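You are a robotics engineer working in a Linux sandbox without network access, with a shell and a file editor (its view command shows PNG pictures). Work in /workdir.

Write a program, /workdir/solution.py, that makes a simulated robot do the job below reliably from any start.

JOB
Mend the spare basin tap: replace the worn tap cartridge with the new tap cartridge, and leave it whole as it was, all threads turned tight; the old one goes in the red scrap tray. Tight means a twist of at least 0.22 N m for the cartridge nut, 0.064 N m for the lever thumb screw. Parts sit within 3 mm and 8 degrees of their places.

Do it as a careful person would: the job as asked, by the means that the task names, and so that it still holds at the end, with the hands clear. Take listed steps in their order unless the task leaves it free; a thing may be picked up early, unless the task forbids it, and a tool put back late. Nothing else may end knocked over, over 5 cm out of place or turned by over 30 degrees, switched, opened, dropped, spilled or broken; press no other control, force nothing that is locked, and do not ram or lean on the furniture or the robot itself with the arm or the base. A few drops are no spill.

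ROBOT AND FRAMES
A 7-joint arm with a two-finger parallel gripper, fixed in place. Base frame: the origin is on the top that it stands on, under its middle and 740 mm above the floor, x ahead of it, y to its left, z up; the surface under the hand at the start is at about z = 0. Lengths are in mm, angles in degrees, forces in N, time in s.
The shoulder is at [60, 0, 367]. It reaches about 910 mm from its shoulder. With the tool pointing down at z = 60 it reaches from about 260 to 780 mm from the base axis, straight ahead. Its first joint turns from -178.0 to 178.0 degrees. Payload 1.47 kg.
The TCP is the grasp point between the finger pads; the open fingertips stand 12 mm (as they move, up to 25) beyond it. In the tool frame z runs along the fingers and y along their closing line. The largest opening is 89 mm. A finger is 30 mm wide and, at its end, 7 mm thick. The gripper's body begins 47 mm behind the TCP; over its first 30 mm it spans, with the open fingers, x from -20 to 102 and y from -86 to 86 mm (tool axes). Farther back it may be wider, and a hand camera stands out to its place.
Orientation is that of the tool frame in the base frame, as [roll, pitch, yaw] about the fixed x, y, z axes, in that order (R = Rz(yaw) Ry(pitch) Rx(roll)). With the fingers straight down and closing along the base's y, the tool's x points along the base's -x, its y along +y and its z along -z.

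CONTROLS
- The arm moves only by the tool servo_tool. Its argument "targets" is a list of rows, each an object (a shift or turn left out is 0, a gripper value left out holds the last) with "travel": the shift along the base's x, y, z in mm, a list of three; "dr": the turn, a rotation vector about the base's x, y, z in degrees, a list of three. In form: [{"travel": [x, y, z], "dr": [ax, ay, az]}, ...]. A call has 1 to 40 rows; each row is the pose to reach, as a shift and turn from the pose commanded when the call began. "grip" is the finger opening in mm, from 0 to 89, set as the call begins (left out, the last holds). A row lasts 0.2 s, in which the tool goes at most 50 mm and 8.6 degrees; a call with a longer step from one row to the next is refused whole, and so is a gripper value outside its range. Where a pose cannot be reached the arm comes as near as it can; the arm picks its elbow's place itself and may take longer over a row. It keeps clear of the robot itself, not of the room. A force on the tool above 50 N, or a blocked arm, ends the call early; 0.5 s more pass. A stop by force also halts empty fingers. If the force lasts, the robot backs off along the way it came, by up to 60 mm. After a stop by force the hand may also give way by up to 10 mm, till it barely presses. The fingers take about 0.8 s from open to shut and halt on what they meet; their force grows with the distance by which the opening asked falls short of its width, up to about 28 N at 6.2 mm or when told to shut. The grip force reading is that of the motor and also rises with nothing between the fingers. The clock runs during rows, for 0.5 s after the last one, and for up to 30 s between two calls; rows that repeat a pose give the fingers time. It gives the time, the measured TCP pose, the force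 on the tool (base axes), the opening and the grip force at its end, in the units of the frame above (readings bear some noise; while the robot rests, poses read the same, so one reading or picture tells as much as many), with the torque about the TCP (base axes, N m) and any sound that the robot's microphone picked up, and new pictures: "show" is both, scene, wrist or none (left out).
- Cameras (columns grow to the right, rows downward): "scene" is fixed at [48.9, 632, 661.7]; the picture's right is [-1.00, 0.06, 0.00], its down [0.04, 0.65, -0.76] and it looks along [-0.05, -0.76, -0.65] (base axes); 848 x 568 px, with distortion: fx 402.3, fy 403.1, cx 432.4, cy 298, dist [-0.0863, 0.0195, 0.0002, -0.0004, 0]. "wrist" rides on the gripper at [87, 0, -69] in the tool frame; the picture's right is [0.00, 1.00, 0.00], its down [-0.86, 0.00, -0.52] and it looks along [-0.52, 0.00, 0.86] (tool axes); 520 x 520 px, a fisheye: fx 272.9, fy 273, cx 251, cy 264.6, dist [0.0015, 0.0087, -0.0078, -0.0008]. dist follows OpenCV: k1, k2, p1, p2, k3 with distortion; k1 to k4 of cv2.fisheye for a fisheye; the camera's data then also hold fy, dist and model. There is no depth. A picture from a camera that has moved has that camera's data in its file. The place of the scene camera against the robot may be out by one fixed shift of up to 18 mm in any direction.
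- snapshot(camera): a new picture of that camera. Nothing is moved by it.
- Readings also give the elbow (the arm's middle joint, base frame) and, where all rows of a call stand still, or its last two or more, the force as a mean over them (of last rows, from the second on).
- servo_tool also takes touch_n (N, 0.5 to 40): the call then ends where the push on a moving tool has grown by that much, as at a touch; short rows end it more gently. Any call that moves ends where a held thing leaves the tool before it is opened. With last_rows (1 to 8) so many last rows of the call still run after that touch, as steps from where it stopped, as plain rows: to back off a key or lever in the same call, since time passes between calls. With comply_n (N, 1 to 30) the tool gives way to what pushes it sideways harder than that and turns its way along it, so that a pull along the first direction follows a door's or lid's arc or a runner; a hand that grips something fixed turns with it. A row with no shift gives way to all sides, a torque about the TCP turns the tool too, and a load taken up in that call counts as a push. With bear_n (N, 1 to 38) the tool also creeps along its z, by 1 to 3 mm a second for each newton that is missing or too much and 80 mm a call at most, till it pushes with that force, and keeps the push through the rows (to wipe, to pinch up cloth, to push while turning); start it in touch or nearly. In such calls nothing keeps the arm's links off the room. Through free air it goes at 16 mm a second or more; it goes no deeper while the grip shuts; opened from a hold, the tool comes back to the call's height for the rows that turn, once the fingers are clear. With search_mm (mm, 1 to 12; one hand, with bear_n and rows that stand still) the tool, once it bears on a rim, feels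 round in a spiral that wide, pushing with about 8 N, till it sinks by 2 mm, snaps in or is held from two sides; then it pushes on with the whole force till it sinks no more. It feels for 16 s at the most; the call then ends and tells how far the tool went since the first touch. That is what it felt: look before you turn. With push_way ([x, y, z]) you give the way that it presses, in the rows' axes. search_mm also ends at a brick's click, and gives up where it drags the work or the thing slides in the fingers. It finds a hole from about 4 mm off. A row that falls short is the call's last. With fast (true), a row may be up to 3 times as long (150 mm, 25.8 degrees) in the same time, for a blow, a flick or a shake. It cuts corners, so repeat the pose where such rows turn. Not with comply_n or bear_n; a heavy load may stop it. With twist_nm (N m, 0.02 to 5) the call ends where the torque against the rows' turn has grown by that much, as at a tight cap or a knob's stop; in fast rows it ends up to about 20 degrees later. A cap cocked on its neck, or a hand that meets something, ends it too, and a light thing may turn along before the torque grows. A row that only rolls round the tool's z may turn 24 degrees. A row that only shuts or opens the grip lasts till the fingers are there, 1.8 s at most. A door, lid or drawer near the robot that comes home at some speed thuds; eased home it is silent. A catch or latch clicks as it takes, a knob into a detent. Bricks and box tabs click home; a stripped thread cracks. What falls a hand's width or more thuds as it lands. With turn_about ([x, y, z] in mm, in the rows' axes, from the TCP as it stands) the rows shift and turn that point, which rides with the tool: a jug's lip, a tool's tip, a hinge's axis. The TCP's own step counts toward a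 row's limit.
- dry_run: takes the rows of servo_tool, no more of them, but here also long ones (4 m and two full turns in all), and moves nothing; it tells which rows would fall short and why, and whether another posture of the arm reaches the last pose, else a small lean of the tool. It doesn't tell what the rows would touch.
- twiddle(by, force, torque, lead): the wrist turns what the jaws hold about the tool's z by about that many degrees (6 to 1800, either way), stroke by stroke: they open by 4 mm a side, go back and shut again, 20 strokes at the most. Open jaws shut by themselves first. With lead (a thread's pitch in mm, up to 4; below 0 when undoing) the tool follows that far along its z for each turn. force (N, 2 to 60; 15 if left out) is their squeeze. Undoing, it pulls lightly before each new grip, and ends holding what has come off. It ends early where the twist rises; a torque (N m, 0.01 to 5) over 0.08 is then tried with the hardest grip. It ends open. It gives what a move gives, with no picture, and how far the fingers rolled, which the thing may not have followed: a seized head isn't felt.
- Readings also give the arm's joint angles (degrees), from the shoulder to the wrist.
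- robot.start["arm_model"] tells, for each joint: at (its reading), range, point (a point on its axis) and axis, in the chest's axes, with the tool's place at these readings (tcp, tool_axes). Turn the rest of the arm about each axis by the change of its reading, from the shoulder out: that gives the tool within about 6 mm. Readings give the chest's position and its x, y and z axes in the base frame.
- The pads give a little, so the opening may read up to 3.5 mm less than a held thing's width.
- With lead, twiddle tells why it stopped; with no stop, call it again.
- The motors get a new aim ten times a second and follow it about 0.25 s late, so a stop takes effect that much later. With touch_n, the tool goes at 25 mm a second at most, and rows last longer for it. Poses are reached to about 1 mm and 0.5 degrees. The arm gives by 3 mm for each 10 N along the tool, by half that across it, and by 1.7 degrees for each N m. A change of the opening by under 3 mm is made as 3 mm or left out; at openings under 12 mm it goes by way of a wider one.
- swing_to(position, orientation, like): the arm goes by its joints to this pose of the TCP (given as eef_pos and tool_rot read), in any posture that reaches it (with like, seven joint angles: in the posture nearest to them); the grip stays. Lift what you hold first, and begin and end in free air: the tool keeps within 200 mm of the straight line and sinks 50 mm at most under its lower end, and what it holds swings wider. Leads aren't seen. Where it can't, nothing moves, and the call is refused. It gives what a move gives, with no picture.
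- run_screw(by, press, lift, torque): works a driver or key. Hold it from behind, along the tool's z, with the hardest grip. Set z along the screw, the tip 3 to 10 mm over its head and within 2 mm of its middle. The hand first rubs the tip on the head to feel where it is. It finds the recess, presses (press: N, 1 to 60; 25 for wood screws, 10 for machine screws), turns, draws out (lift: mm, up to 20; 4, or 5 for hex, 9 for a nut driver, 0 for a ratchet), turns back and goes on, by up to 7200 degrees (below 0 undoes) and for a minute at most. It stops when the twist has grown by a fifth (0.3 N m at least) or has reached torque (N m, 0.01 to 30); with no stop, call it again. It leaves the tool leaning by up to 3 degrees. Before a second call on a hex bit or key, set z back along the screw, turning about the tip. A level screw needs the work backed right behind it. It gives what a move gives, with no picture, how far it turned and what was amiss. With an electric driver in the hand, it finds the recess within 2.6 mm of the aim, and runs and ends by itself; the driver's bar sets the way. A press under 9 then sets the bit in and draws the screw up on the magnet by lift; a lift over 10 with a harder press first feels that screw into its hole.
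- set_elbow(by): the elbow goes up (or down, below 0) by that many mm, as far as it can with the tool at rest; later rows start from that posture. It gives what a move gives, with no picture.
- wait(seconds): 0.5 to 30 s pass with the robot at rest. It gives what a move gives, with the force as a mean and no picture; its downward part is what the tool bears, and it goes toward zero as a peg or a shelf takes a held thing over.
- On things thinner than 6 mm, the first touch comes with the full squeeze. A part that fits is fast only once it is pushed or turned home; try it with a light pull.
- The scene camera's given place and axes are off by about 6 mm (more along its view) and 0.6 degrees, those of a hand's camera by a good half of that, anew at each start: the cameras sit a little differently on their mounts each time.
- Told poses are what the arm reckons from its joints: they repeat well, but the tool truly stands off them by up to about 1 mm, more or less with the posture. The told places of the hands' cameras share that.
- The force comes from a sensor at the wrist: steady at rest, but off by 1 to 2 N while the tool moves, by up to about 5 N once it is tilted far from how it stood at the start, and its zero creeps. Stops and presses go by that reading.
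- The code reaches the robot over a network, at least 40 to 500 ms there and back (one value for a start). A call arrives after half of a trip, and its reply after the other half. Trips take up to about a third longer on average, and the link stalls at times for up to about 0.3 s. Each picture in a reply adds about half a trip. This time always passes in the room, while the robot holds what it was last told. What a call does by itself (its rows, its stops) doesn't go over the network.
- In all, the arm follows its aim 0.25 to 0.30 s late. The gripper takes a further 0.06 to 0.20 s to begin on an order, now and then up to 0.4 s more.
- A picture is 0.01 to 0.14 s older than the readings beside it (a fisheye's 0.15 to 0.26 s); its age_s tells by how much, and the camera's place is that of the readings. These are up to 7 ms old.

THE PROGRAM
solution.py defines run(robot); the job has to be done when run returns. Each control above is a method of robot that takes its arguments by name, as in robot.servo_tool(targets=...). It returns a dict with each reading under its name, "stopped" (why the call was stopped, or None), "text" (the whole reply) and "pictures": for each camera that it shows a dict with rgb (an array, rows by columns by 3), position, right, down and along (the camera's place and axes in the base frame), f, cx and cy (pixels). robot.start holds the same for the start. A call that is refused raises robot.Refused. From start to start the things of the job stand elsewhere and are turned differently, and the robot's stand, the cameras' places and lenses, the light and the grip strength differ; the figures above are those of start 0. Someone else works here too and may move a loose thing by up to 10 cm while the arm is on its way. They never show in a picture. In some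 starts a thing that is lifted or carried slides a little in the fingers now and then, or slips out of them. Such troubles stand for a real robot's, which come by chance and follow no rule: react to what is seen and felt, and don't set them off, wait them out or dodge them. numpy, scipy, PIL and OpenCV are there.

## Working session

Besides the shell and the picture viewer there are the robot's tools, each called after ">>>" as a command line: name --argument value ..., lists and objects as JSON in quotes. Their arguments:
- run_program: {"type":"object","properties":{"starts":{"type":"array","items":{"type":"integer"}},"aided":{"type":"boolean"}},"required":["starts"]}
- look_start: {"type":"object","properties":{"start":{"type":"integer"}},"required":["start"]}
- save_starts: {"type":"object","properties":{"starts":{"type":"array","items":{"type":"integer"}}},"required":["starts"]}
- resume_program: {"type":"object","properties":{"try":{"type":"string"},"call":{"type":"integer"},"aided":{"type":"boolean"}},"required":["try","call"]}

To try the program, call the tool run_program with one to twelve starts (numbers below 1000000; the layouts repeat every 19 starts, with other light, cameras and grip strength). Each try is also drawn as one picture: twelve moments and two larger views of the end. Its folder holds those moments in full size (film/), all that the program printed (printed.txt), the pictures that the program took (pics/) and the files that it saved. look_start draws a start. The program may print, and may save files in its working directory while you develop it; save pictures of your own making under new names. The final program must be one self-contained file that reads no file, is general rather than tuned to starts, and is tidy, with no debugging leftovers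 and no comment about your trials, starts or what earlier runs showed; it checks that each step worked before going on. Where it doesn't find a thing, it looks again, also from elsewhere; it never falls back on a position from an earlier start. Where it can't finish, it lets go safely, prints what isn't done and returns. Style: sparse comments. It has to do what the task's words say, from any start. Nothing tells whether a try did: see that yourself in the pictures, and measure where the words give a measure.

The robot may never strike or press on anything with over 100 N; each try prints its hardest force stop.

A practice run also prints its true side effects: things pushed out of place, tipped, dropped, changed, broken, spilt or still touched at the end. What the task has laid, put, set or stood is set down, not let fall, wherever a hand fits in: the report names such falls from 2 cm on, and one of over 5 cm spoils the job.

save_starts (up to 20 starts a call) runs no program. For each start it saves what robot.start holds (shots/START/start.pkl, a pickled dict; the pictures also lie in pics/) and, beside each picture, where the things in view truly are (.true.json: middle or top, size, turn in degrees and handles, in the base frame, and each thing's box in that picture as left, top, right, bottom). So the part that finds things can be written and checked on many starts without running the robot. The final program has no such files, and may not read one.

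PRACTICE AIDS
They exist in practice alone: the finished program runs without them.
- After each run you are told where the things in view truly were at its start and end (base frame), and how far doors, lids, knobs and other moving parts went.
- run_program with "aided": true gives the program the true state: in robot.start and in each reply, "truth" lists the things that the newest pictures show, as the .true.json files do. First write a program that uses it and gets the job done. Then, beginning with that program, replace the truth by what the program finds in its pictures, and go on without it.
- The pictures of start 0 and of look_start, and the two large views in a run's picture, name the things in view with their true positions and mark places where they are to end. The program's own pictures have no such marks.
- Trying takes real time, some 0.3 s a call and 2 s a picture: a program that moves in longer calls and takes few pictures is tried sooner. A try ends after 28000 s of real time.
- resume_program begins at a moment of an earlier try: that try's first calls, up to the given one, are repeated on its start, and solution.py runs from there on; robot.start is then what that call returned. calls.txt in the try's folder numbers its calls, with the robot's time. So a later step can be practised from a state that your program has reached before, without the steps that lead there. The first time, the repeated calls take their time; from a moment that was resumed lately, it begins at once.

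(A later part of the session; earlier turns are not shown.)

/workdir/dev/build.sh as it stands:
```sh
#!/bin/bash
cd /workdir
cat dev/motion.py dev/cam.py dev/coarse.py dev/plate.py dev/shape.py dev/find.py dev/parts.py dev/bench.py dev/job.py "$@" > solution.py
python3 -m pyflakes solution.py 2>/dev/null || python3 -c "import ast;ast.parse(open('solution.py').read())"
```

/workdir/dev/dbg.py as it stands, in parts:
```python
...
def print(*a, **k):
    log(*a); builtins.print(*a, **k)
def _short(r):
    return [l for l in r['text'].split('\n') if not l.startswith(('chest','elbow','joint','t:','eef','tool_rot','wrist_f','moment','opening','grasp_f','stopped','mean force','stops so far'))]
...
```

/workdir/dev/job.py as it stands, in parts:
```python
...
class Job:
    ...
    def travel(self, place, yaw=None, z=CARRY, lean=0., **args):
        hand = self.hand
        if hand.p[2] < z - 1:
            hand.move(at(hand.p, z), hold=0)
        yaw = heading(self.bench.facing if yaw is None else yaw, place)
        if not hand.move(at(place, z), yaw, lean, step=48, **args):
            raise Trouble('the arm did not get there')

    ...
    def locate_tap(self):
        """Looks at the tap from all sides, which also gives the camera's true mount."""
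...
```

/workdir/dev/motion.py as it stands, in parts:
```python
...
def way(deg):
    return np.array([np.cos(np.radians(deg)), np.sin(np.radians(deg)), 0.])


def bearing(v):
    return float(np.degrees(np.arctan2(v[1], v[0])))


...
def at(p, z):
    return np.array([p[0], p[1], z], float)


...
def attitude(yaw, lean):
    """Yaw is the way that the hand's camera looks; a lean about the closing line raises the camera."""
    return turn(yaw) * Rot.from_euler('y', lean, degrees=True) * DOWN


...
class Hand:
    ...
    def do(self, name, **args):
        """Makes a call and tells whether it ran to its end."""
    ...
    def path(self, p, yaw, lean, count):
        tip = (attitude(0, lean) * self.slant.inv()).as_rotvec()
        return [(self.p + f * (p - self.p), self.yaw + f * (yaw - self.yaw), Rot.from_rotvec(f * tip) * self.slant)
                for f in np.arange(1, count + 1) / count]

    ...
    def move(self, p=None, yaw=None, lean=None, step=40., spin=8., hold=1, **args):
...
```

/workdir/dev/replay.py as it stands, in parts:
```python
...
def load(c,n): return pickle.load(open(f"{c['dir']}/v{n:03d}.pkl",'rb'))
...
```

View /workdir/runs/021_start77/film.png

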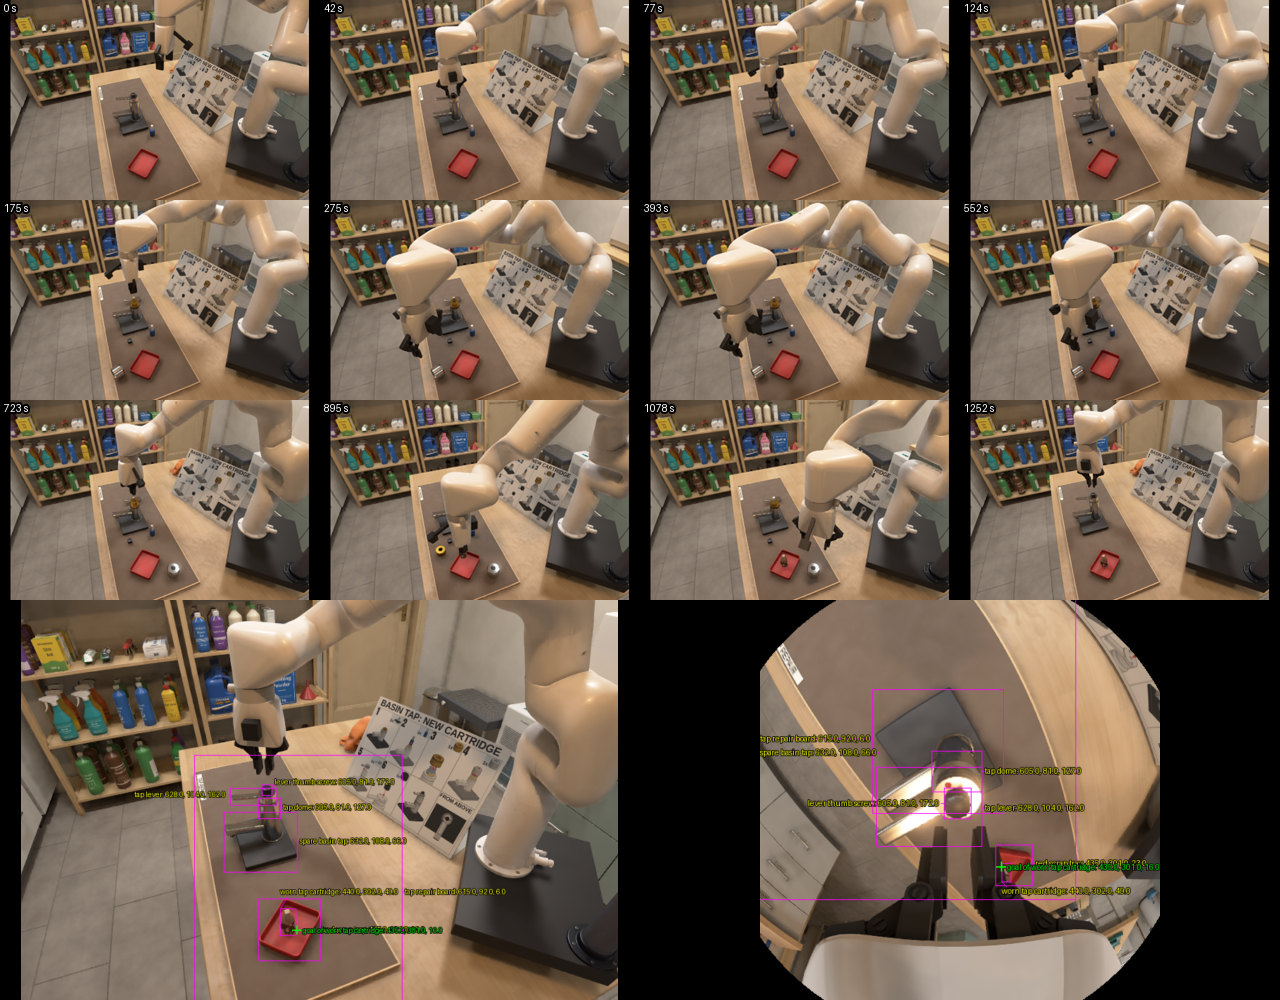

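```bash
cd /workdir && cat > dev/t24.py <<'E'
import pickle,sys,numpy as np
def replies(d):
    out=[]
    with open('/workdir/runs/%s/replies.pkl'%d,'rb') as f:
        while True:
            try: out.append(pickle.load(f))
            except EOFError: return out
if __name__=='__main__':
    R=replies(sys.argv[1])
    for n in range(int(sys.argv[2]),int(sys.argv[3])+1):
        name,args,r=R[n-1]
        if 'elbow' in r: print(n,name,r['eef_pos'],r['tool_rot'],'elbow',r['elbow'],r['joint angles'],r['stopped'] and r['stopped'][:50])
    S=pickle.load(open('/workdir/runs/%s/start.pkl'%sys.argv[1],'rb'))
    for t in S['truth']:
        if 'leaf' in t['name'] or 'board' in t['name']: print(t)
    print(S['arm_model'])
E
python3 dev/t24.py 021_start77 150 157; python3 dev/t24.py 021_start77 196 201 | head -6;  python3 dev/t24.py 021_start77 246 256 | head -12
```

```text
150 servo_tool [512.0, 381.9, 219.4] [179.9, -0.4, 156.7] elbow [340.1, -8.0, 465.9] [167.6, -69.3, -95.0, 90.1, -68.9, 85.2, -80.9] None
152 servo_tool [511.9, 381.8, 259.0] [179.9, -0.3, 156.7] elbow [334.1, -5.3, 482.0] [168.0, -66.4, -92.5, 87.6, -66.0, 88.5, -81.9] None
154 servo_tool [506.5, 364.1, 259.3] [179.6, -49.8, 65.5] elbow [291.0, -167.9, 450.0] [133.5, -72.2, -97.6, 126.2, -100.9, 26.0, 26.8] None
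155 servo_tool [511.6, 361.6, 138.0] [177.2, -49.7, 67.6] elbow [314.2, -154.0, 389.1] [139.3, -81.8, -111.7, 119.6, -124.8, 21.1, 36.5] stopped in row 5: the arm was blocked (forearm on 
156 servo_tool [514.9, 359.3, 108.5] [175.9, -49.2, 68.8] elbow [320.1, -145.0, 383.0] [141.7, -82.5, -115.4, 116.4, -129.8, 18.8, 39.5] stopped in row 9: the arm was blocked (forearm on 
157 servo_tool [515.0, 359.0, 109.9] [179.9, -50.1, 66.9] elbow [321.0, -142.9, 385.9] [142.2, -81.7, -116.9, 115.2, -124.9, 14.5, 36.3] None
{'name': 'tap leaflet', 'centre': [351.0, -171.0, 133.0], 'size': [420.0, 193.0, 265.0], 'yaw': 147.0, 'tilt': 0, 'foot_top_z': [0.0, 265.0]}
{'name': 'tap repair board', 'centre': [615.0, 92.0, 6.0], 'size': [840.0, 310.0, 12.0], 'yaw': 135.0, 'tilt': 0, 'foot_top_z': [0.0, 12.0]}
{'at': [84.64, -39.16, -66.34, 124.39, -36.42, 76.79, -146.36], 'range': [[-175.0, 175.0], [-116.0, 118.0], [-175.0, 175.0], [-3.0, 181.0], [-175.0, 175.0], [-95.0, 178.0], [-175.0, 175.0]], 'point': [[60.0, 0.0, 0.0], [60.0, 0.0, 0.0], [42.7, -184.2, 227.2], [92.1, -172.4, 240.5], [406.9, -17.8, 222.8], [406.9, -17.8, 222.8], [470.1, 24.4, 125.8]], 'axis': [[0.0, 0.0, 1.0], [-0.9956, 0.0934, 0.0], [-0.059, -0.6287, 0.7754], [-0.3332, 0.7446, 0.5784], [0.8099, 0.5401, -0.2289], [-0.5548, 0.832, 0.0005], [-0.0006, 0.0002, -1.0]], 'slides': [False, False, False, False, False, False, False], 'tcp': [470.0, 24.4, -24.0], 'tool_axes': [[-1.0, -0.001, 0.0006], [-0.001, 1.0, 0.0002], [-0.0006, 0.0002, -1.0]]}
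196 servo_tool [462.6, 319.7, 260.1] [179.8, -0.1, 154.5] elbow [324.9, -82.1, 473.9] [151.9, -70.0, -82.5, 107.5, -68.7, 90.6, -73.6] None
198 servo_tool [502.4, 354.3, 259.4] [-179.8, -45.1, 64.6] elbow [291.1, -180.0, 419.0] [131.7, -79.6, -91.5, 127.7, -98.3, 39.2, 22.3] None
199 servo_tool [505.9, 353.0, 174.0] [178.3, -44.8, 66.0] elbow [302.1, -170.1, 398.2] [135.1, -81.6, -103.7, 125.0, -111.7, 31.9, 27.4] stopped in row 5: the arm was blocked (forearm on 
200 servo_tool [507.9, 351.6, 126.3] [177.0, -44.4, 67.3] elbow [311.1, -159.0, 386.1] [138.0, -82.8, -110.2, 121.6, -118.9, 28.0, 30.6] stopped in row 12: the arm was blocked (forearm on
201 servo_tool [507.9, 351.5, 127.0] [179.7, -45.0, 66.2] elbow [310.0, -161.0, 383.9] [137.8, -83.1, -110.6, 121.0, -115.5, 25.9, 27.6] None
{'name': 'tap leaflet', 'centre': [351.0, -171.0, 133.0], 'size': [420.0, 193.0, 265.0], 'yaw': 147.0, 'tilt': 0, 'foot_top_z': [0.0, 265.0]}
248 servo_tool [505.7, 364.4, 259.6] [-180.0, -49.8, 65.2] elbow [294.9, -183.0, 362.0] [132.0, -91.1, -89.9, 127.7, -107.0, 42.9, 21.4] None
249 servo_tool [506.4, 363.9, 96.7] [179.9, -49.8, 65.3] elbow [298.2, -166.9, 304.0] [135.2, -98.9, -110.2, 119.1, -128.0, 29.5, 25.8] None
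250 servo_tool [507.3, 364.3, 51.8] [179.9, -49.8, 65.3] elbow [302.0, -155.0, 291.0] [137.9, -100.6, -115.0, 113.8, -133.3, 24.7, 28.6] None
251 servo_tool [507.1, 364.4, 51.7] [179.9, -49.8, 65.3] elbow [302.0, -155.0, 291.0] [137.9, -100.6, -115.0, 113.8, -133.3, 24.7, 28.6] None
252 servo_tool [506.7, 364.5, 71.6] [179.9, -49.8, 65.3] elbow [302.9, -159.0, 303.0] [137.3, -98.5, -113.5, 116.0, -131.2, 25.8, 28.7] None
253 servo_tool [505.6, 364.2, 219.3] [179.9, -49.7, 65.4] elbow [298.8, -176.1, 393.9] [133.6, -83.1, -99.0, 126.0, -110.1, 31.4, 26.5] None
254 servo_tool [506.3, 364.3, 279.5] [179.9, -49.7, 65.3] elbow [292.3, -178.1, 424.0] [132.1, -78.5, -91.7, 126.9, -99.7, 34.1, 23.4] None
{'name': 'tap leaflet', 'centre': [351.0, -171.0, 133.0], 'size': [420.0, 193.0, 265.0], 'yaw': 147.0, 'tilt': 0, 'foot_top_z': [0.0, 265.0]}
{'name': 'tap repair board', 'centre': [615.0, 92.0, 6.0], 'size': [840.0, 310.0, 12.0], 'yaw': 135.0, 'tilt': 0, 'foot_top_z': [0.0, 12.0]}
{'at': [84.64, -39.16, -66.34, 124.39, -36.42, 76.79, -146.36], 'range': [[-175.0, 175.0], [-116.0, 118.0], [-175.0, 175.0], [-3.0, 181.0], [-175.0, 175.0], [-95.0, 178.0], [-175.0, 175.0]], 'point': [[60.0, 0.0, 0.0], [60.0, 0.0, 0.0], [42.7, -184.2, 227.2], [92.1, -172.4, 240.5], [406.9, -17.8, 222.8], [406.9, -17.8, 222.8], [470.1, 24.4, 125.8]], 'axis': [[0.0, 0.0, 1.0], [-0.9956, 0.0934, 0.0], [-0.059, -0.6287, 0.7754], [-0.3332, 0.7446, 0.5784], [0.8099, 0.5401, -0.2289], [-0.5548, 0.832, 0.0005], [-0.0006, 0.0002, -1.0]], 'slides': [False, False, False, False, False, False, False], 'tcp': [470.0, 24.4, -24.0], 'tool_axes': [[-1.0, -0.001, 0.0006], [-0.001, 1.0, 0.0002], [-0.0006, 0.0002, -1.0]]}
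```

```bash
cd /workdir && grep -c "leant" runs/01[4-9]*/log.txt runs/02*/log.txt | grep -v ":0"; cat > dev/t25.py <<'E'
import sys,glob,pickle,numpy as np
sys.path.insert(0,'/workdir/dev')
from t24 import replies
for d in sorted(glob.glob('/workdir/runs/'+sys.argv[1])):
    d=d.split('/')[-1]; R=[r for _,_,r in replies(d) if 'elbow' in r]
    S=pickle.load(open('/workdir/runs/%s/start.pkl'%d,'rb'))
    E=np.array([r['elbow'] for r in R]); J=np.array([r['joint angles'] for r in R])
    L=[t for t in S['truth'] if 'leaf' in t['name']]
    k=E[:,2].argmin()
    print(d,'start',np.round(S['elbow']),np.round(S['joint angles'][:3]),'min elbow',E[k],'tcp',R[k]['eef_pos'],'J',J[k].round(),'z pct',np.percentile(E[:,2],[5,50,95]).round(), L and (L[0]['centre'][:2],L[0]['yaw']))
E
python3 dev/t25.py '019*'; python3 dev/t25.py '021*'
```

```text
runs/021_start75/log.txt:1
runs/021_start77/log.txt:6
runs/021_start85/log.txt:6
019_start62 start [106.  51. 657.] [43.  3.  7.] min elbow [338.1 -47.8 460.9] tcp [700.7, -164.4, 39.0] J [ -8.  62.  -9.  72.  11.  48. -65.] z pct [542. 594. 644.] []
019_start63 start [ 55. -13. 664.] [-32.  -9. -15.] min elbow [343.1 -57.9 440. ] tcp [725.2, -142.9, 40.4] J [-12.  66.  -1.  63.   1.  51. -58.] z pct [489. 612. 657.] ([367.0, -226.0], 140.0)
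019_start64 start [  40. -202.  584.] [ 74. -50. -47.] min elbow [ 272.  -204.1  415. ] tcp [667.0, -123.9, 44.2] J [ 127.  -76. -119.   83.  -70.   64.  -23.] z pct [444. 556. 632.] ([313.0, -202.0], 132.0)
019_start65 start [ 94.  48. 659.] [48.  1.  7.] min elbow [232.9 207.1 493. ] tcp [374.3, 537.7, 39.0] J [ 47.  55.  15.  86. -19.  42. -20.] z pct [498. 525. 611.] ([471.0, 135.0], 172.0)
019_start66 start [ 93.  24. 662.] [29. -2.  6.] min elbow [315.9  84.9 494. ] tcp [710.6, -23.5, 140.5] J [ 26.  57. -43.  76.  40.  62. 120.] z pct [511. 542. 626.] []
019_start67 start [ 99.  45. 659.] [44.  1.  6.] min elbow [334.1 -26.1 481. ] tcp [689.2, -118.7, 38.3] J [ -4.  58.  -9.  80.  12.  44. -62.] z pct [551. 612. 647.] []
019_start68 start [108. 203. 579.] [-93. -51.  48.] min elbow [338.1 -16.  473. ] tcp [651.5, 184.9, 41.1] J [-10.  61.  35.  85. -42.  49.  -4.] z pct [501. 555. 616.] ([496.0, -214.0], 129.0)
019_start69 start [ 25. -37. 660.] [ 54. -20.   6.] min elbow [205.9 242.  461. ] tcp [330.9, 603.8, 41.5] J [ 56.  62.  14.  72. -16.  48. -16.] z pct [494. 528. 623.] ([494.0, 166.0], 164.0)
019_start70 start [ -2.  41. 655.] [-30. -25.   5.] min elbow [331.9 -49.1 476.9] tcp [703.1, -83.5, 42.7] J [-11.  58.   5.  77.  -6.  45. -49.] z pct [537. 592. 650.] ([403.0, -167.0], 126.0)
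019_start71 start [-29.  66. 643.] [-36. -32.   2.] min elbow [345.1 -83.  390.9] tcp [785.4, -152.2, 44.8] J [-18.  75.  12.  47.  -8.  49. -26.] z pct [473. 611. 652.] ([383.0, -278.0], 138.0)
019_start72 start [  75. -189.  597.] [ 82. -46. -50.] min elbow [330.1  37.  488.1] tcp [683.0, -47.4, 39.4] J [ 12.  56. -20.  85.  25.  43. -63.] z pct [531. 637. 654.] []
019_start73 start [ 76. 202. 585.] [-84. -50.  46.] min elbow [323.9 -98.2 462.9] tcp [700.0, -42.9, 39.4] J [-26.  62.  30.  78. -36.  49. -29.] z pct [509. 592. 629.] ([386.0, -148.0], 153.0)
021_start74 start [ 64.  37. 662.] [-54. -14.  28.] min elbow [334.9 -78.2 452. ] tcp [709.9, -165.5, 39.3] J [-16.  63.   3.  68.  -4.  49. -58.] z pct [540. 590. 632.] ([400.0, -260.0], 119.0)
021_start75 start [107.  41. 658.] [36.  2.  7.] min elbow [246.8 224.  310. ] tcp [245.7, 592.5, 47.4] J [  40.   98.   74.   33.  -34.   92. -112.] z pct [466. 533. 659.] ([482.0, 179.0], 177.0)
021_start76 start [ 101. -165.  612.] [ 87. -37. -70.] min elbow [ 319.  -114.9  458.1] tcp [741.9, -65.6, 219.6] J [ 146.  -68. -114.   55.  -58.   85.  -99.] z pct [469. 540. 594.] ([439.0, -220.0], 138.0)
021_start77 start [  92. -172.  608.] [ 85. -39. -66.] min elbow [ 302. -155.  291.] tcp [507.3, 364.3, 51.8] J [ 138. -101. -115.  114. -133.   25.   29.] z pct [450. 574. 631.] ([351.0, -171.0], 147.0)
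021_start78 start [ 109. -149.  620.] [ 90. -34. -72.] min elbow [ 301.3 -164.2  425.2] tcp [688.9, -71.2, 44.5] J [ 137.  -73. -125.   79.  -63.   62.   38.] z pct [466. 545. 623.] []
021_start79 start [109.  46. 657.] [38.  3.  6.] min elbow [332.8 -50.9 472.9] tcp [705.2, -94.8, 40.2] J [-11.  59.   4.  76.  -5.  45. -51.] z pct [546. 596. 647.] []
021_start80 start [  -0. -156.  613.] [ 55. -40. -49.] min elbow [273.  205.9 337. ] tcp [555.9, 234.3, 51.8] J [ 41.  86.  18.  50. -74. 113. 145.] z pct [454. 587. 656.] ([402.0, -158.0], 135.0)
021_start81 start [159. 187. 576.] [-105.  -49.   65.] min elbow [-28.  260.9 252.8] tcp [376.2, 197.5, 112.4] J [ -60. -114.   86.  142.  102.  111.  -65.] z pct [337. 478. 625.] ([442.0, -247.0], 142.0)
021_start82 start [  38. -207.  579.] [ 72. -50. -54.] min elbow [197.  263.  345.1] tcp [423.9, -70.3, 219.1] J [  72.   98. -109.  138.   80.  109.   63.] z pct [413. 515. 606.] ([367.0, -226.0], 140.0)
021_start83 start [ 84.  28. 662.] [43. -3.  5.] min elbow [333.9  52.2 469.9] tcp [700.4, -30.7, 40.7] J [ 15.  60. -25.  79.  29.  47. -63.] z pct [545. 629. 663.] []
021_start84 start [ 55. -40. 662.] [ 90. -18.   6.] min elbow [212.9 251.9 404.8] tcp [432.6, 599.4, 49.5] J [ 59.  72.  -2.  48.   2.  59. -80.] z pct [452. 520. 601.] []
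021_start85 start [  90. -173.  608.] [ 87. -42. -50.] min elbow [ 254.1 -225.   382.9] tcp [581.5, 25.7, 44.5] J [ 121.  -84. -105.  108.  -89.   74.  -87.] z pct [418. 471. 537.] []
```

```bash
cd /workdir && grep "leant" runs/021_start85/log.txt runs/021_start75/log.txt | cut -c1-400; cat runs/021_start85/printed.txt | tail -5; python3 dev/t24.py 021_start85 1 30 | cut -c1-200
```

```text
runs/021_start85/log.txt:#313 touch<put_down<park {'touch_n': 2} t594.7 p[576.8, 20.3, 62.5] r[178.2, -24.9, 46.4] F[0.6, 0.1, -0.3] M[-0.03, 0.05, 0.0] op48.4/26.0 j7 1.3 stopped in row 9: the arm was blocked (forearm on something outside) ['the forearm leant on something, up to 58 N', 'hardest press of base, trunk or arm so far: 57 N']
runs/021_start85/log.txt:#314 release<put_down<park {'grip': 67.3} t596.1 p[576.1, 20.5, 63.3] r[180.0, -24.2, 46.1] F[0.6, -0.3, 0.0] M[0.03, 0.06, 0.03] op67.5/0.1 j7 -1.1  ['the forearm leant on something, up to 7 N', 'hardest press of base, trunk or arm so far: 57 N']
runs/021_start85/log.txt:#315 put_down<park<recover  t597.6 p[576.1, 20.0, 117.3] r[-179.6, -23.9, 46.0] F[0.7, 0.1, -0.1] M[-0.01, 0.07, 0.02] op67.5/0.2 j7 -2.8  ['the forearm leant on something, up to 6 N', 'hardest press of base, trunk or arm so far: 57 N']
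runs/021_start85/log.txt:#360 touch<lower_and_clasp<take {'touch_n': 4} t690.4 p[662.9, 126.8, 40.4] r[179.7, -0.2, 45.0] F[0.6, -0.1, 0.0] M[0.0, 0.07, -0.02] op59.9/0.1 j7 2.4  ['the forearm leant on something, up to 20 N', 'hardest press of base, trunk or arm so far: 57 N']
runs/021_start85/log.txt:#361 clasp<lower_and_clasp<take {'grip': 0} t692.2 p[662.7, 128.3, 40.5] r[180.0, -0.3, 45.0] F[0.7, 0.2, 0.1] M[-0.04, 0.1, -0.02] op42.0/27.8 j7 2.3  ['the forearm leant on something, up to 21 N', 'hardest press of base, trunk or arm so far: 57 N']
runs/021_start85/log.txt:#362 lift<take<fit {'touch_n': 14} t694.3 p[660.3, 127.9, 57.8] r[-179.7, -0.1, 45.0] F[0.6, 0.0, -1.4] M[-0.02, 0.08, -0.03] op42.0/27.8 j7 2.4  ['the forearm leant on something, up to 21 N', 'hardest press of base, trunk or arm so far: 57 N']
runs/021_start75/log.txt:#646 lower_and_clasp<pick<recover  t1382.7 p[245.6, 592.7, 92.9] r[-179.5, -49.9, 179.1] F[-1.1, -1.6, 0.1] M[0.15, -0.08, -0.24] op58.9/0.0 j7 -107.1  ['the forearm leant on something, up to 4 N']
DROP worn cartridge call 170
TROUBLE remove ['worn cartridge', 0] it slipped out of the fingers call 172
DROP dome call 281
TROUBLE fit ['dome', 0] it slipped out of the fingers call 283
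The tap is mended.
1 servo_tool [681.6, -9.0, 380.7] [180.0, -0.1, 135.9] elbow [270.0, -89.9, 558.0] [144.9, -44.9, -117.1, 63.5, -38.9, 91.6, -118.1] None
3 servo_tool [699.3, -16.2, 297.5] [179.8, 0.1, -22.9] elbow [277.1, -67.0, 560.0] [154.8, -41.2, -142.4, 70.7, -24.5, 76.0, 34.0] None
4 servo_tool [712.6, -22.6, 240.5] [179.9, -0.1, -134.0] elbow [293.0, -75.0, 536.1] [154.7, -47.0, -142.8, 71.2, -28.0, 70.8, 146.0] None
6 servo_tool [712.2, -22.7, 240.5] [-179.8, -0.3, 25.1] elbow [297.0, -119.9, 502.1] [143.1, -57.8, -117.7, 70.1, -49.6, 78.9, -4.1] None
7 servo_tool [712.4, -22.8, 240.5] [-180.0, -0.1, 136.3] elbow [302.1, -134.0, 478.0] [140.4, -65.0, -106.1, 68.7, -60.8, 85.4, -112.0] None
9 servo_tool [701.0, -22.1, 329.8] [179.9, 0.1, 46.0] elbow [287.0, -106.0, 528.0] [143.8, -52.7, -113.2, 63.7, -47.1, 89.3, -26.7] None
11 servo_tool [712.0, -22.7, 240.2] [179.8, 0.0, -44.2] elbow [295.0, -101.1, 519.0] [147.4, -52.7, -128.0, 70.3, -40.5, 75.3, 61.8] None
13 servo_tool [712.0, -22.1, 220.0] [-179.8, 0.0, 46.0] elbow [299.9, -125.1, 490.9] [142.5, -60.4, -116.6, 71.0, -52.5, 78.2, -23.8] None
15 servo_tool [712.4, -23.0, 219.8] [-179.8, 0.0, 45.2] elbow [299.9, -125.1, 490.9] [142.5, -60.4, -116.6, 70.8, -52.4, 78.2, -23.1] None
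17 servo_tool [712.5, -23.0, 219.9] [-179.8, 0.0, 45.2] elbow [299.9, -125.1, 490.9] [142.5, -60.4, -116.6, 70.8, -52.4, 78.2, -23.1] None
18 servo_tool [712.5, -23.0, 219.9] [-179.8, 0.0, 45.2] elbow [299.9, -125.1, 490.9] [142.5, -60.4, -116.6, 70.8, -52.4, 78.2, -23.1] None
19 servo_tool [712.7, -23.4, 206.7] [-179.8, 0.0, 45.2] elbow [301.0, -127.0, 485.8] [142.4, -61.4, -117.1, 71.5, -53.2, 77.0, -22.8] stopped in row 8: the force on the tool changed by
20 servo_tool [712.2, -23.1, 217.0] [179.8, -0.2, 45.2] elbow [298.9, -126.8, 491.0] [142.0, -60.5, -116.5, 71.8, -52.9, 77.4, -22.7] None
21 servo_tool [712.5, -23.8, 194.9] [179.7, 0.0, -44.7] elbow [301.1, -108.2, 504.1] [147.0, -56.0, -129.1, 72.9, -43.3, 70.7, 63.7] None
22 servo_tool [711.6, -25.3, 194.9] [179.5, 0.0, -45.0] elbow [301.0, -108.9, 503.9] [146.9, -55.9, -129.1, 73.0, -43.2, 70.9, 63.9] None
23 servo_tool [712.9, -23.7, 194.9] [179.9, 0.3, -45.0] elbow [302.1, -109.1, 503.0] [146.9, -56.2, -128.9, 72.7, -43.0, 70.8, 63.7] None
24 servo_tool [711.0, -25.3, 194.5] [179.9, 0.3, -44.9] elbow [299.7, -111.0, 503.9] [146.4, -55.9, -128.8, 73.4, -43.0, 70.5, 63.7] None
25 servo_tool [711.3, -25.0, 194.5] [179.9, 0.3, -45.0] elbow [300.0, -110.1, 503.8] [146.4, -55.9, -128.8, 73.4, -43.0, 70.5, 63.8] None
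26 servo_tool [711.3, -25.0, 194.4] [179.5, 0.0, -45.0] elbow [301.0, -109.0, 504.2] [146.7, -55.8, -129.0, 73.3, -43.3, 70.7, 64.0] None
27 servo_tool [711.1, -25.4, 194.3] [179.9, -0.2, 45.3] elbow [299.9, -132.0, 484.0] [141.4, -61.9, -117.3, 73.4, -54.2, 75.1, -22.3] None
28 servo_tool [710.5, -24.1, 194.6] [-180.0, -0.1, 45.3] elbow [299.9, -131.0, 483.9] [141.5, -61.9, -117.3, 73.3, -54.1, 75.2, -22.2] None
29 servo_tool [711.4, -25.4, 194.3] [-180.0, -0.1, 45.3] elbow [301.0, -131.0, 483.0] [141.6, -62.0, -117.4, 73.0, -54.1, 75.3, -22.4] None
30 servo_tool [710.4, -24.4, 194.4] [-180.0, -0.1, 45.3] elbow [299.9, -130.8, 483.9] [141.5, -61.9, -117.3, 73.4, -54.1, 75.2, -22.2] None
{'at': [86.76, -41.99, -49.71, 118.56, -30.7, 91.43, -135.33], 'range': [[-175.0, 175.0], [-116.0, 118.0], [-175.0, 175.0], [-3.0, 181.0], [-175.0, 175.0], [-95.0, 178.0], [-175.0, 175.0]], 'point': [
```

```bash
cd /workdir && cat > dev/e10.py <<'E'


def _run(robot):
    job = Job(robot); hand = job.hand
    def st(tag): r = hand.last; print(tag, r['t'], r['eef_pos'], r['tool_rot'], 'E', r['elbow'], r['joint angles'], r['stopped'], _short(r))
    st('start')
    hand.move(at(hand.p, 430), hold=0); st('up')
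    b = bearing(hand.p); p = at(520 * way(b), 430)
    try:
        hand.do('swing_to', position=p.tolist(), orientation=attitude(b - 90, 0).as_euler('xyz', degrees=True).tolist(), like=[b, 20, 0, 110, 0, 90, -90]); st('swing')
    except robot.Refused as e: print('refused', e)
    job.locate_tap(); st('located')
    hand.do('set_elbow', by=200); st('elbow')
    hand.do('set_elbow', by=200); st('elbow')
    B = job.bench
    p = B.board.middle + 200 * way(B.board.yaw)
    for yaw, lean in ((B.facing, 50), (B.facing + 90, 50), (B.facing + 180, 50), (B.facing + 90, -40), (B.facing, 0)):
        try: job.travel(p, yaw, 280, lean)
        except Trouble as e: print(e)
        st('lean')
        hand.do('set_elbow', by=200); st('elbow')
E
dev/build.sh dev/dbg.py dev/e10.py
```

```text
(no output)
```

>>> run_program --starts '[85,81,64,65]' --aided true

```text
start 85: the program ran to its end; ended at 55 s after 29 calls; force stops 0; side effects: none; picture: runs/022_start85/film.png
truly, at the start (base frame, mm): new tap cartridge middle [571.0, 37.0, 45.0], turned 10.0 degrees; tap dome middle [711.0, -24.0, 127.0], turned 135.0 degrees; tap lever middle [734.0, -1.0, 162.0], turned 135.0 degrees; lever thumb screw middle [711.0, -24.0, 172.0], turned 135.0 degrees; red scrap tray inside top [546.0, 212.0, 16.0], turned -73.0 degrees
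truly, at the end (base frame, mm): new tap cartridge middle [571.0, 37.0, 45.0], turned 10.0 degrees; tap dome middle [711.0, -24.0, 127.0], turned 135.0 degrees; tap lever middle [734.0, -1.0, 162.0], turned 135.0 degrees; lever thumb screw middle [711.0, -24.0, 172.0], turned 135.0 degrees; red scrap tray inside top [546.0, 212.0, 16.0], turned -73.0 degrees; spare basin tap middle [738.0, 3.0, 66.0], turned 135.0 degrees; tap repair board middle [721.0, -14.0, 6.0], turned 135.0 degrees; tap leaflet middle [478.0, -242.0, 133.0], turned 119.0 degrees
79.7, -0.1, 46.0] E [295.1, 12.1, 549.9] [5.1, 42.1, -10.2, 74.9, 7.5, 63.2, -51.9] None ['out of reach, approached as far as the arm can: row 1']
elbow 36.5 [712.0, -22.1, 219.6] [179.7, -0.1, 46.0] E [295.0, 11.1, 550.0] [5.1, 42.1, -10.2, 74.9, 7.5, 63.2, -51.9] None ['out of reach, approached as far as the arm can: row 1']
lean 40.0 [855.7, -143.7, 280.8] [-179.9, -50.3, 45.2] E [336.1, -107.0, 395.9] [-23.5, 74.4, 13.0, 23.6, 36.8, 65.0, -78.3] None []
elbow 41.1 [855.8, -143.2, 280.8] [-179.9, -50.3, 45.2] E [336.0, -106.9, 396.9] [-23.5, 74.4, 13.0, 23.7, 36.8, 65.0, -78.3] None ['out of reach, approached as far as the arm can: row 1']
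the arm did not get there
lean 42.0 [854.8, -143.4, 280.7] [180.0, -50.3, 45.7] E [335.7, -107.9, 395.1] [-23.6, 74.7, 13.3, 23.1, 36.5, 65.5, -78.6] None ['out of reach, approached as far as the arm can: row 1 (row 1: the arm is stretched; short by 1.0 mm and 7.0 degrees)']
elbow 43.0 [854.8, -143.3, 280.8] [180.0, -50.3, 45.7] E [336.1, -107.1, 395.1] [-23.6, 74.7, 13.3, 23.1, 36.5, 65.5, -78.6] None ['out of reach, approached as far as the arm can: row 1']
the arm did not get there
lean 46.7 [855.8, -143.6, 279.7] [179.8, -50.1, -65.6] E [357.0, 3.0, 386.7] [10.3, 83.1, -73.2, 20.7, 27.1, 65.2, 66.3] None ['out of reach, approached as far as the arm can: row 15 (row 15: the arm is stretched; short by 1.0 mm and 6.0 degrees)']
elbow 48.6 [855.9, -143.7, 280.1] [179.9, -50.0, -65.5] E [356.9, 1.0, 387.0] [9.9, 83.1, -73.0, 20.1, 27.2, 65.4, 66.2] None ['out of reach, approached as far as the arm can: row 1']
the arm did not get there
lean 51.9 [853.9, -144.8, 279.8] [179.8, -23.6, -6.6] E [349.0, -56.0, 409.0] [-5.3, 73.4, -34.3, 19.5, 36.6, 67.0, -10.3] None ['out of reach, approached as far as the arm can: row 12 (row 12: the arm is stretched; short by 2.0 mm and 7.0 degrees)']
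elbow 52.9 [853.7, -143.7, 279.9] [179.9, -23.5, -6.6] E [349.0, -48.0, 421.1] [-3.7, 71.1, -34.0, 24.3, 36.4, 65.3, -11.4] None ['out of reach, approached as far as the arm can: row 1']
the arm did not get there
lean 53.9 [853.3, -143.4, 279.8] [179.8, -23.2, -6.1] E [349.0, -51.1, 417.1] [-4.4, 71.8, -33.2, 22.5, 35.7, 66.2, -11.4] None ['out of reach, approached as far as the arm can: row 1 (row 1: the arm is stretched; short by 1.0 mm and 5.0 degrees)']
elbow 55.1 [853.2, -143.4, 279.9] [179.8, -23.2, -6.1] E [349.0, -51.1, 417.1] [-4.4, 71.8, -33.3, 22.6, 35.7, 66.2, -11.4] None ['out of reach, approached as far as the arm can: row 1']

start 81: the program ran to its end; ended at 59 s after 30 calls; force stops 0; side effects: none; picture: runs/022_start81/film.png
truly, at the start (base frame, mm): new tap cartridge middle [525.0, 128.0, 45.0], turned 33.0 degrees; tap dome middle [640.0, -24.0, 127.0], turned 135.0 degrees; tap lever middle [663.0, -1.0, 162.0], turned 135.0 degrees; lever thumb screw middle [640.0, -24.0, 172.0], turned 135.0 degrees; red scrap tray inside top [489.0, 222.0, 16.0], turned -148.0 degrees; tap leaflet middle [442.0, -247.0, 133.0], turned 142.0 degrees; spare basin tap middle [667.0, 2.0, 66.0], turned 135.0 degrees; tap repair board middle [651.0, -14.0, 6.0], turned 135.0 degrees
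truly, at the end (base frame, mm): new tap cartridge middle [525.0, 128.0, 45.0], turned 33.0 degrees; tap dome middle [640.0, -24.0, 127.0], turned 135.0 degrees; tap lever middle [663.0, -1.0, 162.0], turned 135.0 degrees; lever thumb screw middle [640.0, -24.0, 172.0], turned 135.0 degrees; red scrap tray inside top [489.0, 222.0, 16.0], turned -148.0 degrees; spare basin tap middle [667.0, 2.0, 66.0], turned 135.0 degrees; tap repair board middle [651.0, -14.0, 6.0], turned 135.0 degrees; tap leaflet middle [442.0, -247.0, 133.0], turned 142.0 degrees
 0.0, 46.3] E [245.0, -28.0, 599.0] [-11.4, 28.9, 10.1, 96.3, -5.7, 55.5, -45.6] None ['out of reach, approached as far as the arm can: row 1']
elbow 38.9 [646.3, -29.9, 220.4] [-179.8, 0.0, 46.3] E [245.0, -28.0, 599.0] [-11.4, 28.9, 10.1, 96.3, -5.7, 55.5, -45.6] None ['out of reach, approached as far as the arm can: row 1']
lean 42.2 [792.5, -149.1, 279.9] [179.7, -50.1, 44.8] E [273.0, -141.9, 519.0] [-39.4, 50.2, 28.8, 70.9, 33.8, 46.7, -88.9] None []
elbow 43.2 [792.6, -149.1, 280.1] [179.7, -50.1, 44.9] E [278.0, -128.9, 523.0] [-35.0, 48.8, 21.4, 70.2, 40.7, 49.0, -91.8] None ['out of reach, approached as far as the arm can: row 1']
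the arm did not get there
lean 44.5 [792.1, -147.9, 280.1] [179.7, -50.0, 63.6] E [324.0, -131.0, 408.0] [-30.3, 72.5, 22.0, 25.9, 29.4, 81.2, -91.6] None ['out of reach, approached as far as the arm can: row 3 (row 3: the arm is stretched; short by 1.0 mm and 4.0 degrees)']
elbow 45.5 [791.8, -148.0, 279.6] [179.9, -50.1, 63.5] E [324.1, -132.0, 407.1] [-30.5, 73.0, 22.9, 25.4, 28.5, 81.4, -91.3] None ['out of reach, approached as far as the arm can: row 1']
the arm did not get there
lean 50.4 [791.4, -148.9, 279.7] [-179.8, -50.2, -86.7] E [355.0, 27.2, 396.0] [15.2, 82.3, -78.9, 25.3, 27.6, 81.4, 79.9] None ['out of reach, approached as far as the arm can: row 20 (row 20: the arm is stretched; short by 1.0 mm and 9.0 degrees)']
elbow 51.5 [791.4, -148.7, 279.4] [-179.8, -50.1, -86.6] E [354.9, 29.9, 399.0] [15.5, 80.8, -72.9, 26.6, 21.5, 80.2, 80.8] None ['out of reach, approached as far as the arm can: row 1']
the arm did not get there
lean 55.8 [789.9, -147.5, 278.7] [179.8, -9.6, 13.3] E [344.0, -64.8, 426.0] [-8.6, 69.3, -24.1, 20.1, 27.1, 83.8, -30.1] None ['out of reach, approached as far as the arm can: row 18 (row 18: the arm is stretched; short by 2.0 mm and 3.0 degrees)']
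elbow 56.7 [789.9, -148.2, 278.8] [179.9, -9.6, 13.1] E [343.0, -59.1, 438.0] [-7.7, 66.9, -23.5, 24.8, 26.3, 81.9, -30.8] None ['out of reach, approached as far as the arm can: row 1']
the arm did not get there
lean 58.4 [789.0, -148.0, 278.5] [180.0, -9.5, 14.0] E [343.0, -61.8, 434.1] [-8.5, 67.4, -21.3, 23.3, 24.5, 82.6, -31.1] None ['out of reach, approached as far as the arm can: row 1 (row 1: the arm is stretched; short by 2.0 mm and 4.0 degrees)']
elbow 59.4 [788.5, -148.2, 278.9] [-179.9, -9.4, 14.0] E [343.0, -59.9, 439.0] [-8.1, 66.5, -21.4, 25.1, 24.5, 81.9, -31.4] None ['out of reach, approached as far as the arm can: row 1']

start 64: the program ran to its end; ended at 78 s after 32 calls; force stops 0; side effects: none; picture: runs/022_start64/film.png
truly, at the start (base frame, mm): new tap cartridge middle [395.0, 180.0, 45.0], turned 0.0 degrees; tap dome middle [569.0, 46.0, 127.0], turned 135.0 degrees; tap lever middle [592.0, 69.0, 162.0], turned 135.0 degrees; lever thumb screw middle [569.0, 46.0, 172.0], turned 135.0 degrees; red scrap tray inside top [318.0, 247.0, 16.0], turned 135.0 degrees; tap leaflet middle [313.0, -202.0, 133.0], turned 132.0 degrees; spare basin tap middle [596.0, 73.0, 66.0], turned 135.0 degrees; tap repair board middle [580.0, 57.0, 6.0], turned 135.0 degrees; red scrap tray middle [318.0, 247.0, 23.0], turned 135.0 degrees
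truly, at the end (base frame, mm): new tap cartridge middle [395.0, 180.0, 45.0], turned 0.0 degrees; tap dome middle [569.0, 46.0, 127.0], turned 135.0 degrees; tap lever middle [592.0, 69.0, 162.0], turned 135.0 degrees; lever thumb screw middle [569.0, 46.0, 172.0], turned 135.0 degrees; red scrap tray inside top [318.0, 247.0, 16.0], turned 135.0 degrees; spare basin tap middle [596.0, 73.0, 66.0], turned 135.0 degrees; tap repair board middle [580.0, 57.0, 6.0], turned 135.0 degrees
2] None []
swing 3.6 [518.4, 43.2, 429.7] [-179.9, 0.0, 94.8] E [93.9, 2.8, 663.0] [5.5, -3.6, -0.1, 104.1, 0.0, 79.6, -89.4] None []
located 37.1 [570.6, 47.6, 220.1] [179.8, 0.2, 45.8] E [188.9, 6.8, 635.2] [1.3, 15.5, 4.3, 115.9, -2.0, 48.6, -39.0] None []
elbow 39.0 [570.7, 47.7, 220.2] [179.8, 0.2, 45.7] E [188.9, 6.8, 635.2] [1.3, 15.5, 4.3, 115.9, -2.0, 48.6, -38.9] None ['out of reach, approached as far as the arm can: row 1']
elbow 40.1 [570.7, 47.7, 220.2] [179.8, 0.2, 45.7] E [188.9, 6.8, 635.2] [1.3, 15.5, 4.3, 115.9, -2.0, 48.6, -38.9] None ['out of reach, approached as far as the arm can: row 1']
lean 43.9 [715.3, -74.8, 280.2] [179.9, -50.4, 44.9] E [227.0, -76.0, 601.1] [-28.4, 28.2, 14.0, 100.3, 60.9, 42.8, -105.7] None []
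elbow 45.0 [715.2, -75.0, 280.3] [179.9, -50.4, 44.9] E [227.0, -76.0, 601.1] [-28.4, 28.2, 14.0, 100.3, 60.9, 42.8, -105.7] None ['out of reach, approached as far as the arm can: row 1']
the arm did not get there
lean 48.1 [714.6, -72.7, 279.4] [179.6, -50.0, 93.7] E [331.0, -115.1, 407.0] [-27.7, 73.1, 27.0, 22.9, 21.7, 103.2, -106.8] None ['out of reach, approached as far as the arm can: row 7 (row 7: the arm is stretched; short by 1.0 mm and 4.0 degrees)']
elbow 49.3 [714.6, -72.7, 279.3] [179.6, -50.1, 93.6] E [329.2, -119.0, 414.9] [-28.7, 71.7, 28.2, 26.0, 20.7, 101.7, -107.0] None ['out of reach, approached as far as the arm can: row 1']
the arm did not get there
lean 58.0 [714.8, -74.9, 280.8] [-179.8, -49.9, -106.0] E [349.1, 61.9, 402.9] [22.4, 82.4, -87.0, 24.8, 34.1, 103.7, 94.4] None ['out of reach, approached as far as the arm can: row 6 (row 6: the arm is stretched; short by 0.0 mm and 6.0 degrees)']
elbow 59.6 [715.0, -74.6, 280.6] [-179.8, -49.9, -105.9] E [349.1, 62.9, 403.1] [22.4, 82.5, -87.0, 25.0, 34.1, 103.6, 94.3] None ['out of reach, approached as far as the arm can: row 1']
lean 70.9 [714.7, -73.5, 279.8] [-180.0, 40.2, 134.7] E [230.0, 138.2, 569.1] [51.1, 41.5, -60.2, 107.5, 11.7, 21.3, -137.2] None []
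elbow 72.6 [715.6, -73.6, 279.9] [-180.0, 40.3, 134.7] E [228.1, 63.0, 604.0] [30.7, 28.5, -36.9, 106.1, -29.3, 24.1, -108.9] None ['out of reach, approached as far as the arm can: row 1']
lean 77.1 [714.7, -74.4, 280.3] [179.8, -0.3, 44.5] E [296.9, 21.0, 544.9] [11.3, 44.2, -29.8, 65.8, 21.2, 74.7, -61.2] None []
elbow 78.3 [715.0, -73.9, 280.5] [179.8, -0.3, 44.6] E [295.1, 5.2, 549.9] [5.6, 42.4, -19.8, 66.1, 13.9, 73.5, -57.8] None ['out of reach, approached as far as the arm can: row 1']

start 65: the program ran to its end; ended at 64 s after 30 calls; force stops 0; side effects: none; picture: runs/022_start65/film.png
truly, at the start (base frame, mm): new tap cartridge middle [275.0, 565.0, 45.0], turned 3.0 degrees; tap dome middle [520.0, 485.0, 127.0], turned 180.0 degrees; tap lever middle [520.0, 518.0, 162.0], turned 180.0 degrees; lever thumb screw middle [520.0, 485.0, 172.0], turned 180.0 degrees; red scrap tray inside top [200.0, 450.0, 16.0], turned 180.0 degrees; red scrap tray middle [200.0, 450.0, 23.0], turned 180.0 degrees; spare basin tap middle [520.0, 523.0, 66.0], turned 180.0 degrees; tap leaflet middle [471.0, 135.0, 133.0], turned 172.0 degrees; tap repair board middle [520.0, 500.0, 6.0], turned 180.0 degrees
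truly, at the end (base frame, mm): new tap cartridge middle [275.0, 565.0, 45.0], turned 3.0 degrees; tap dome middle [520.0, 485.0, 127.0], turned 180.0 degrees; tap lever middle [520.0, 518.0, 162.0], turned 180.0 degrees; lever thumb screw middle [520.0, 485.0, 172.0], turned 180.0 degrees; red scrap tray inside top [200.0, 450.0, 16.0], turned 180.0 degrees; spare basin tap middle [520.0, 523.0, 66.0], turned 180.0 degrees; tap repair board middle [520.0, 500.0, 6.0], turned 180.0 degrees
he arm can: row 1']
elbow 41.5 [522.8, 484.9, 220.1] [180.0, 0.0, 90.1] E [227.1, 185.0, 530.0] [48.9, 46.7, -4.1, 66.5, 3.2, 67.0, -45.3] None ['out of reach, approached as far as the arm can: row 1']
the arm did not get there
lean 45.3 [704.9, 496.8, 279.6] [179.9, -47.9, 90.2] E [323.0, 138.0, 390.0] [24.9, 75.8, 16.8, 21.0, 29.2, 63.4, -73.0] None ['out of reach, approached as far as the arm can: row 7 (row 7: the arm is stretched; short by 9.0 mm and 2.0 degrees)']
elbow 46.5 [705.3, 496.7, 278.9] [179.8, -48.0, 90.3] E [323.0, 135.9, 400.0] [24.3, 73.9, 16.9, 24.8, 29.7, 61.8, -73.9] None ['out of reach, approached as far as the arm can: row 1']
the arm did not get there
lean 48.7 [705.2, 497.3, 279.9] [-179.9, -49.8, 90.8] E [323.9, 135.0, 394.1] [23.8, 75.2, 19.2, 23.2, 29.4, 62.4, -75.0] None ['out of reach, approached as far as the arm can: row 1 (row 1: the arm is stretched; short by 1.0 mm and 7.0 degrees)']
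elbow 50.1 [705.5, 496.2, 279.6] [-179.8, -49.8, 90.7] E [324.8, 132.0, 400.1] [22.7, 74.2, 22.1, 25.5, 26.8, 61.2, -75.0] None ['out of reach, approached as far as the arm can: row 1']
the arm did not get there
lean 54.1 [709.4, 497.7, 280.0] [180.0, -50.2, -14.9] E [253.9, 224.0, 389.2] [58.4, 81.6, -66.3, 23.9, 21.1, 60.3, 64.3] None ['out of reach, approached as far as the arm can: row 14 (row 14: the arm is stretched; short by 1.0 mm and 4.0 degrees)']
elbow 56.1 [709.3, 497.0, 279.4] [180.0, -50.2, -14.8] E [263.1, 216.8, 384.0] [56.3, 82.5, -66.4, 19.8, 21.3, 62.1, 64.8] None ['out of reach, approached as far as the arm can: row 1']
the arm did not get there
lean 59.6 [708.5, 496.3, 279.7] [179.7, -25.8, 37.9] E [291.2, 180.9, 416.0] [41.1, 70.7, -17.1, 23.9, 17.7, 60.5, -4.0] None ['out of reach, approached as far as the arm can: row 11 (row 11: the arm is stretched; short by 2.0 mm and 8.0 degrees)']
elbow 61.2 [708.3, 496.5, 279.6] [179.7, -25.8, 37.9] E [291.2, 180.9, 416.0] [41.1, 70.8, -17.2, 23.9, 17.7, 60.5, -4.0] None ['out of reach, approached as far as the arm can: row 1']
the arm did not get there
lean 62.6 [707.6, 495.7, 279.2] [179.9, -25.5, 38.3] E [292.1, 179.9, 415.0] [40.7, 70.9, -16.4, 23.3, 17.3, 61.2, -4.5] None ['out of reach, approached as far as the arm can: row 1 (row 1: the arm is stretched; short by 2.0 mm and 5.0 degrees)']
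elbow 64.2 [707.5, 495.6, 279.2] [179.9, -25.5, 38.3] E [292.1, 179.9, 415.0] [40.7, 71.0, -16.3, 23.1, 17.2, 61.3, -4.5] None ['out of reach, approached as far as the arm can: row 1']
```

```bash
cd /workdir && for s in 85 81 65; do head -4 runs/022_start$s/printed.txt | cut -c1-220; done; python3 dev/t24.py 022_start85 1 18 | cut -c1-170
```

```text
start 0.0 [414.2, 92.1, 435.6] [-180.0, 0.0, 180.0] E [90.1, -173.1, 608.0] [86.8, -42.0, -49.7, 118.6, -30.7, 91.4, -135.3] None []
up 0.8 [414.5, 92.2, 429.8] [-180.0, -0.1, 180.0] E [89.9, -174.1, 607.0] [86.6, -42.1, -50.0, 119.5, -30.9, 90.6, -135.2] None []
swing 3.1 [507.8, 112.9, 430.0] [-179.7, 0.2, 102.6] E [94.9, 9.0, 662.9] [14.7, -3.2, -0.4, 103.5, -0.2, 80.0, -88.3] None []
located 34.0 [712.1, -21.9, 219.6] [179.7, -0.2, 46.0] E [295.2, 11.0, 550.0] [5.1, 42.1, -10.2, 74.9, 7.5, 63.2, -51.9] None []
start 0.0 [445.1, -127.3, 357.9] [-180.0, 0.0, -179.9] E [159.2, 187.0, 576.1] [-105.0, -49.0, 64.8, 122.4, 43.3, 85.4, 125.0] None []
up 1.0 [445.4, -127.0, 430.7] [-179.9, 0.1, -179.9] E [157.0, 173.1, 589.0] [-106.0, -46.1, 59.5, 112.0, 38.5, 94.5, 127.1] None []
swing 6.0 [500.7, -143.0, 429.6] [-180.0, 0.2, 73.9] E [95.0, -9.0, 662.1] [-25.8, -3.1, 7.6, 103.6, 0.2, 79.6, -92.1] None []
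located 36.6 [646.3, -29.9, 220.4] [-179.8, 0.0, 46.4] E [245.0, -28.0, 599.0] [-11.4, 28.9, 10.1, 96.3, -5.8, 55.5, -45.6] None []
start 0.0 [339.6, 397.4, 391.1] [-180.0, 0.1, -179.9] E [93.9, 47.9, 658.9] [48.2, 1.3, 6.8, 104.9, -0.2, 73.7, -125.1] None []
up 0.9 [339.3, 396.7, 429.6] [-180.0, 0.1, -179.9] E [94.0, 46.9, 659.1] [47.9, 1.1, 7.0, 98.8, -0.2, 80.0, -125.1] None []
swing 2.9 [337.9, 395.4, 430.3] [179.9, 0.1, 139.2] E [93.0, 46.1, 659.1] [47.6, 0.7, 7.4, 99.2, -0.2, 80.0, -84.2] None []
located 38.1 [522.7, 485.1, 220.2] [-180.0, 0.0, 90.2] E [227.1, 185.0, 530.0] [48.9, 46.7, -4.1, 66.5, 3.2, 67.0, -45.4] None []
1 servo_tool [414.5, 92.2, 429.8] [-180.0, -0.1, 180.0] elbow [89.9, -174.1, 607.0] [86.6, -42.1, -50.0, 119.5, -30.9, 90.6, -135.2] None
2 swing_to [507.8, 112.9, 430.0] [-179.7, 0.2, 102.6] elbow [94.9, 9.0, 662.9] [14.7, -3.2, -0.4, 103.5, -0.2, 80.0, -88.3] None
3 servo_tool [680.6, -8.4, 380.2] [179.5, -0.2, 136.0] elbow [254.0, 1.9, 593.1] [1.6, 30.6, -3.9, 66.6, 2.5, 82.7, -138.1] None
5 servo_tool [699.1, -17.1, 298.5] [179.8, -0.2, -23.1] elbow [276.0, 36.9, 569.1] [15.7, 38.0, -26.1, 71.7, 16.2, 73.7, 13.1] None
6 servo_tool [712.1, -22.2, 240.1] [179.6, -0.2, -134.2] elbow [300.2, 72.0, 527.8] [25.1, 49.8, -44.7, 70.5, 34.3, 73.2, 115.3] None
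8 servo_tool [712.0, -22.7, 240.4] [179.6, -0.2, 24.8] elbow [292.1, 22.0, 552.0] [9.2, 41.7, -16.7, 73.3, 11.7, 66.3, -32.9] None
9 servo_tool [711.8, -22.6, 239.9] [179.6, 0.0, 135.8] elbow [289.9, -14.1, 555.0] [-4.3, 40.7, 3.3, 73.4, -2.0, 65.8, -136.7] None
11 servo_tool [700.3, -22.0, 329.8] [179.5, -0.3, 46.1] elbow [272.2, 9.0, 575.9] [5.2, 35.4, -11.1, 67.8, 6.4, 76.8, -51.3] None
13 servo_tool [712.3, -21.9, 240.4] [179.7, -0.2, -44.0] elbow [295.2, 40.0, 546.0] [15.1, 43.9, -26.1, 72.0, 18.8, 68.3, 32.5] None
15 servo_tool [712.1, -21.9, 219.6] [179.7, -0.2, 46.0] elbow [295.2, 11.0, 550.0] [5.1, 42.1, -10.2, 74.9, 7.5, 63.2, -51.9] None
17 set_elbow [712.0, -22.1, 219.6] [179.7, -0.1, 46.0] elbow [295.1, 12.1, 549.9] [5.1, 42.1, -10.2, 74.9, 7.5, 63.2, -51.9] None
18 set_elbow [712.0, -22.1, 219.6] [179.7, -0.1, 46.0] elbow [295.0, 11.1, 550.0] [5.1, 42.1, -10.2, 74.9, 7.5, 63.2, -51.9] None
{'at': [86.76, -41.99, -49.71, 118.56, -30.7, 91.43, -135.33], 'range': [[-175.0, 175.0], [-116.0, 118.0], [-175.0, 175.0], [-3.0, 181.0], [-175.0, 175.0], [-95.0, 178.0]
```

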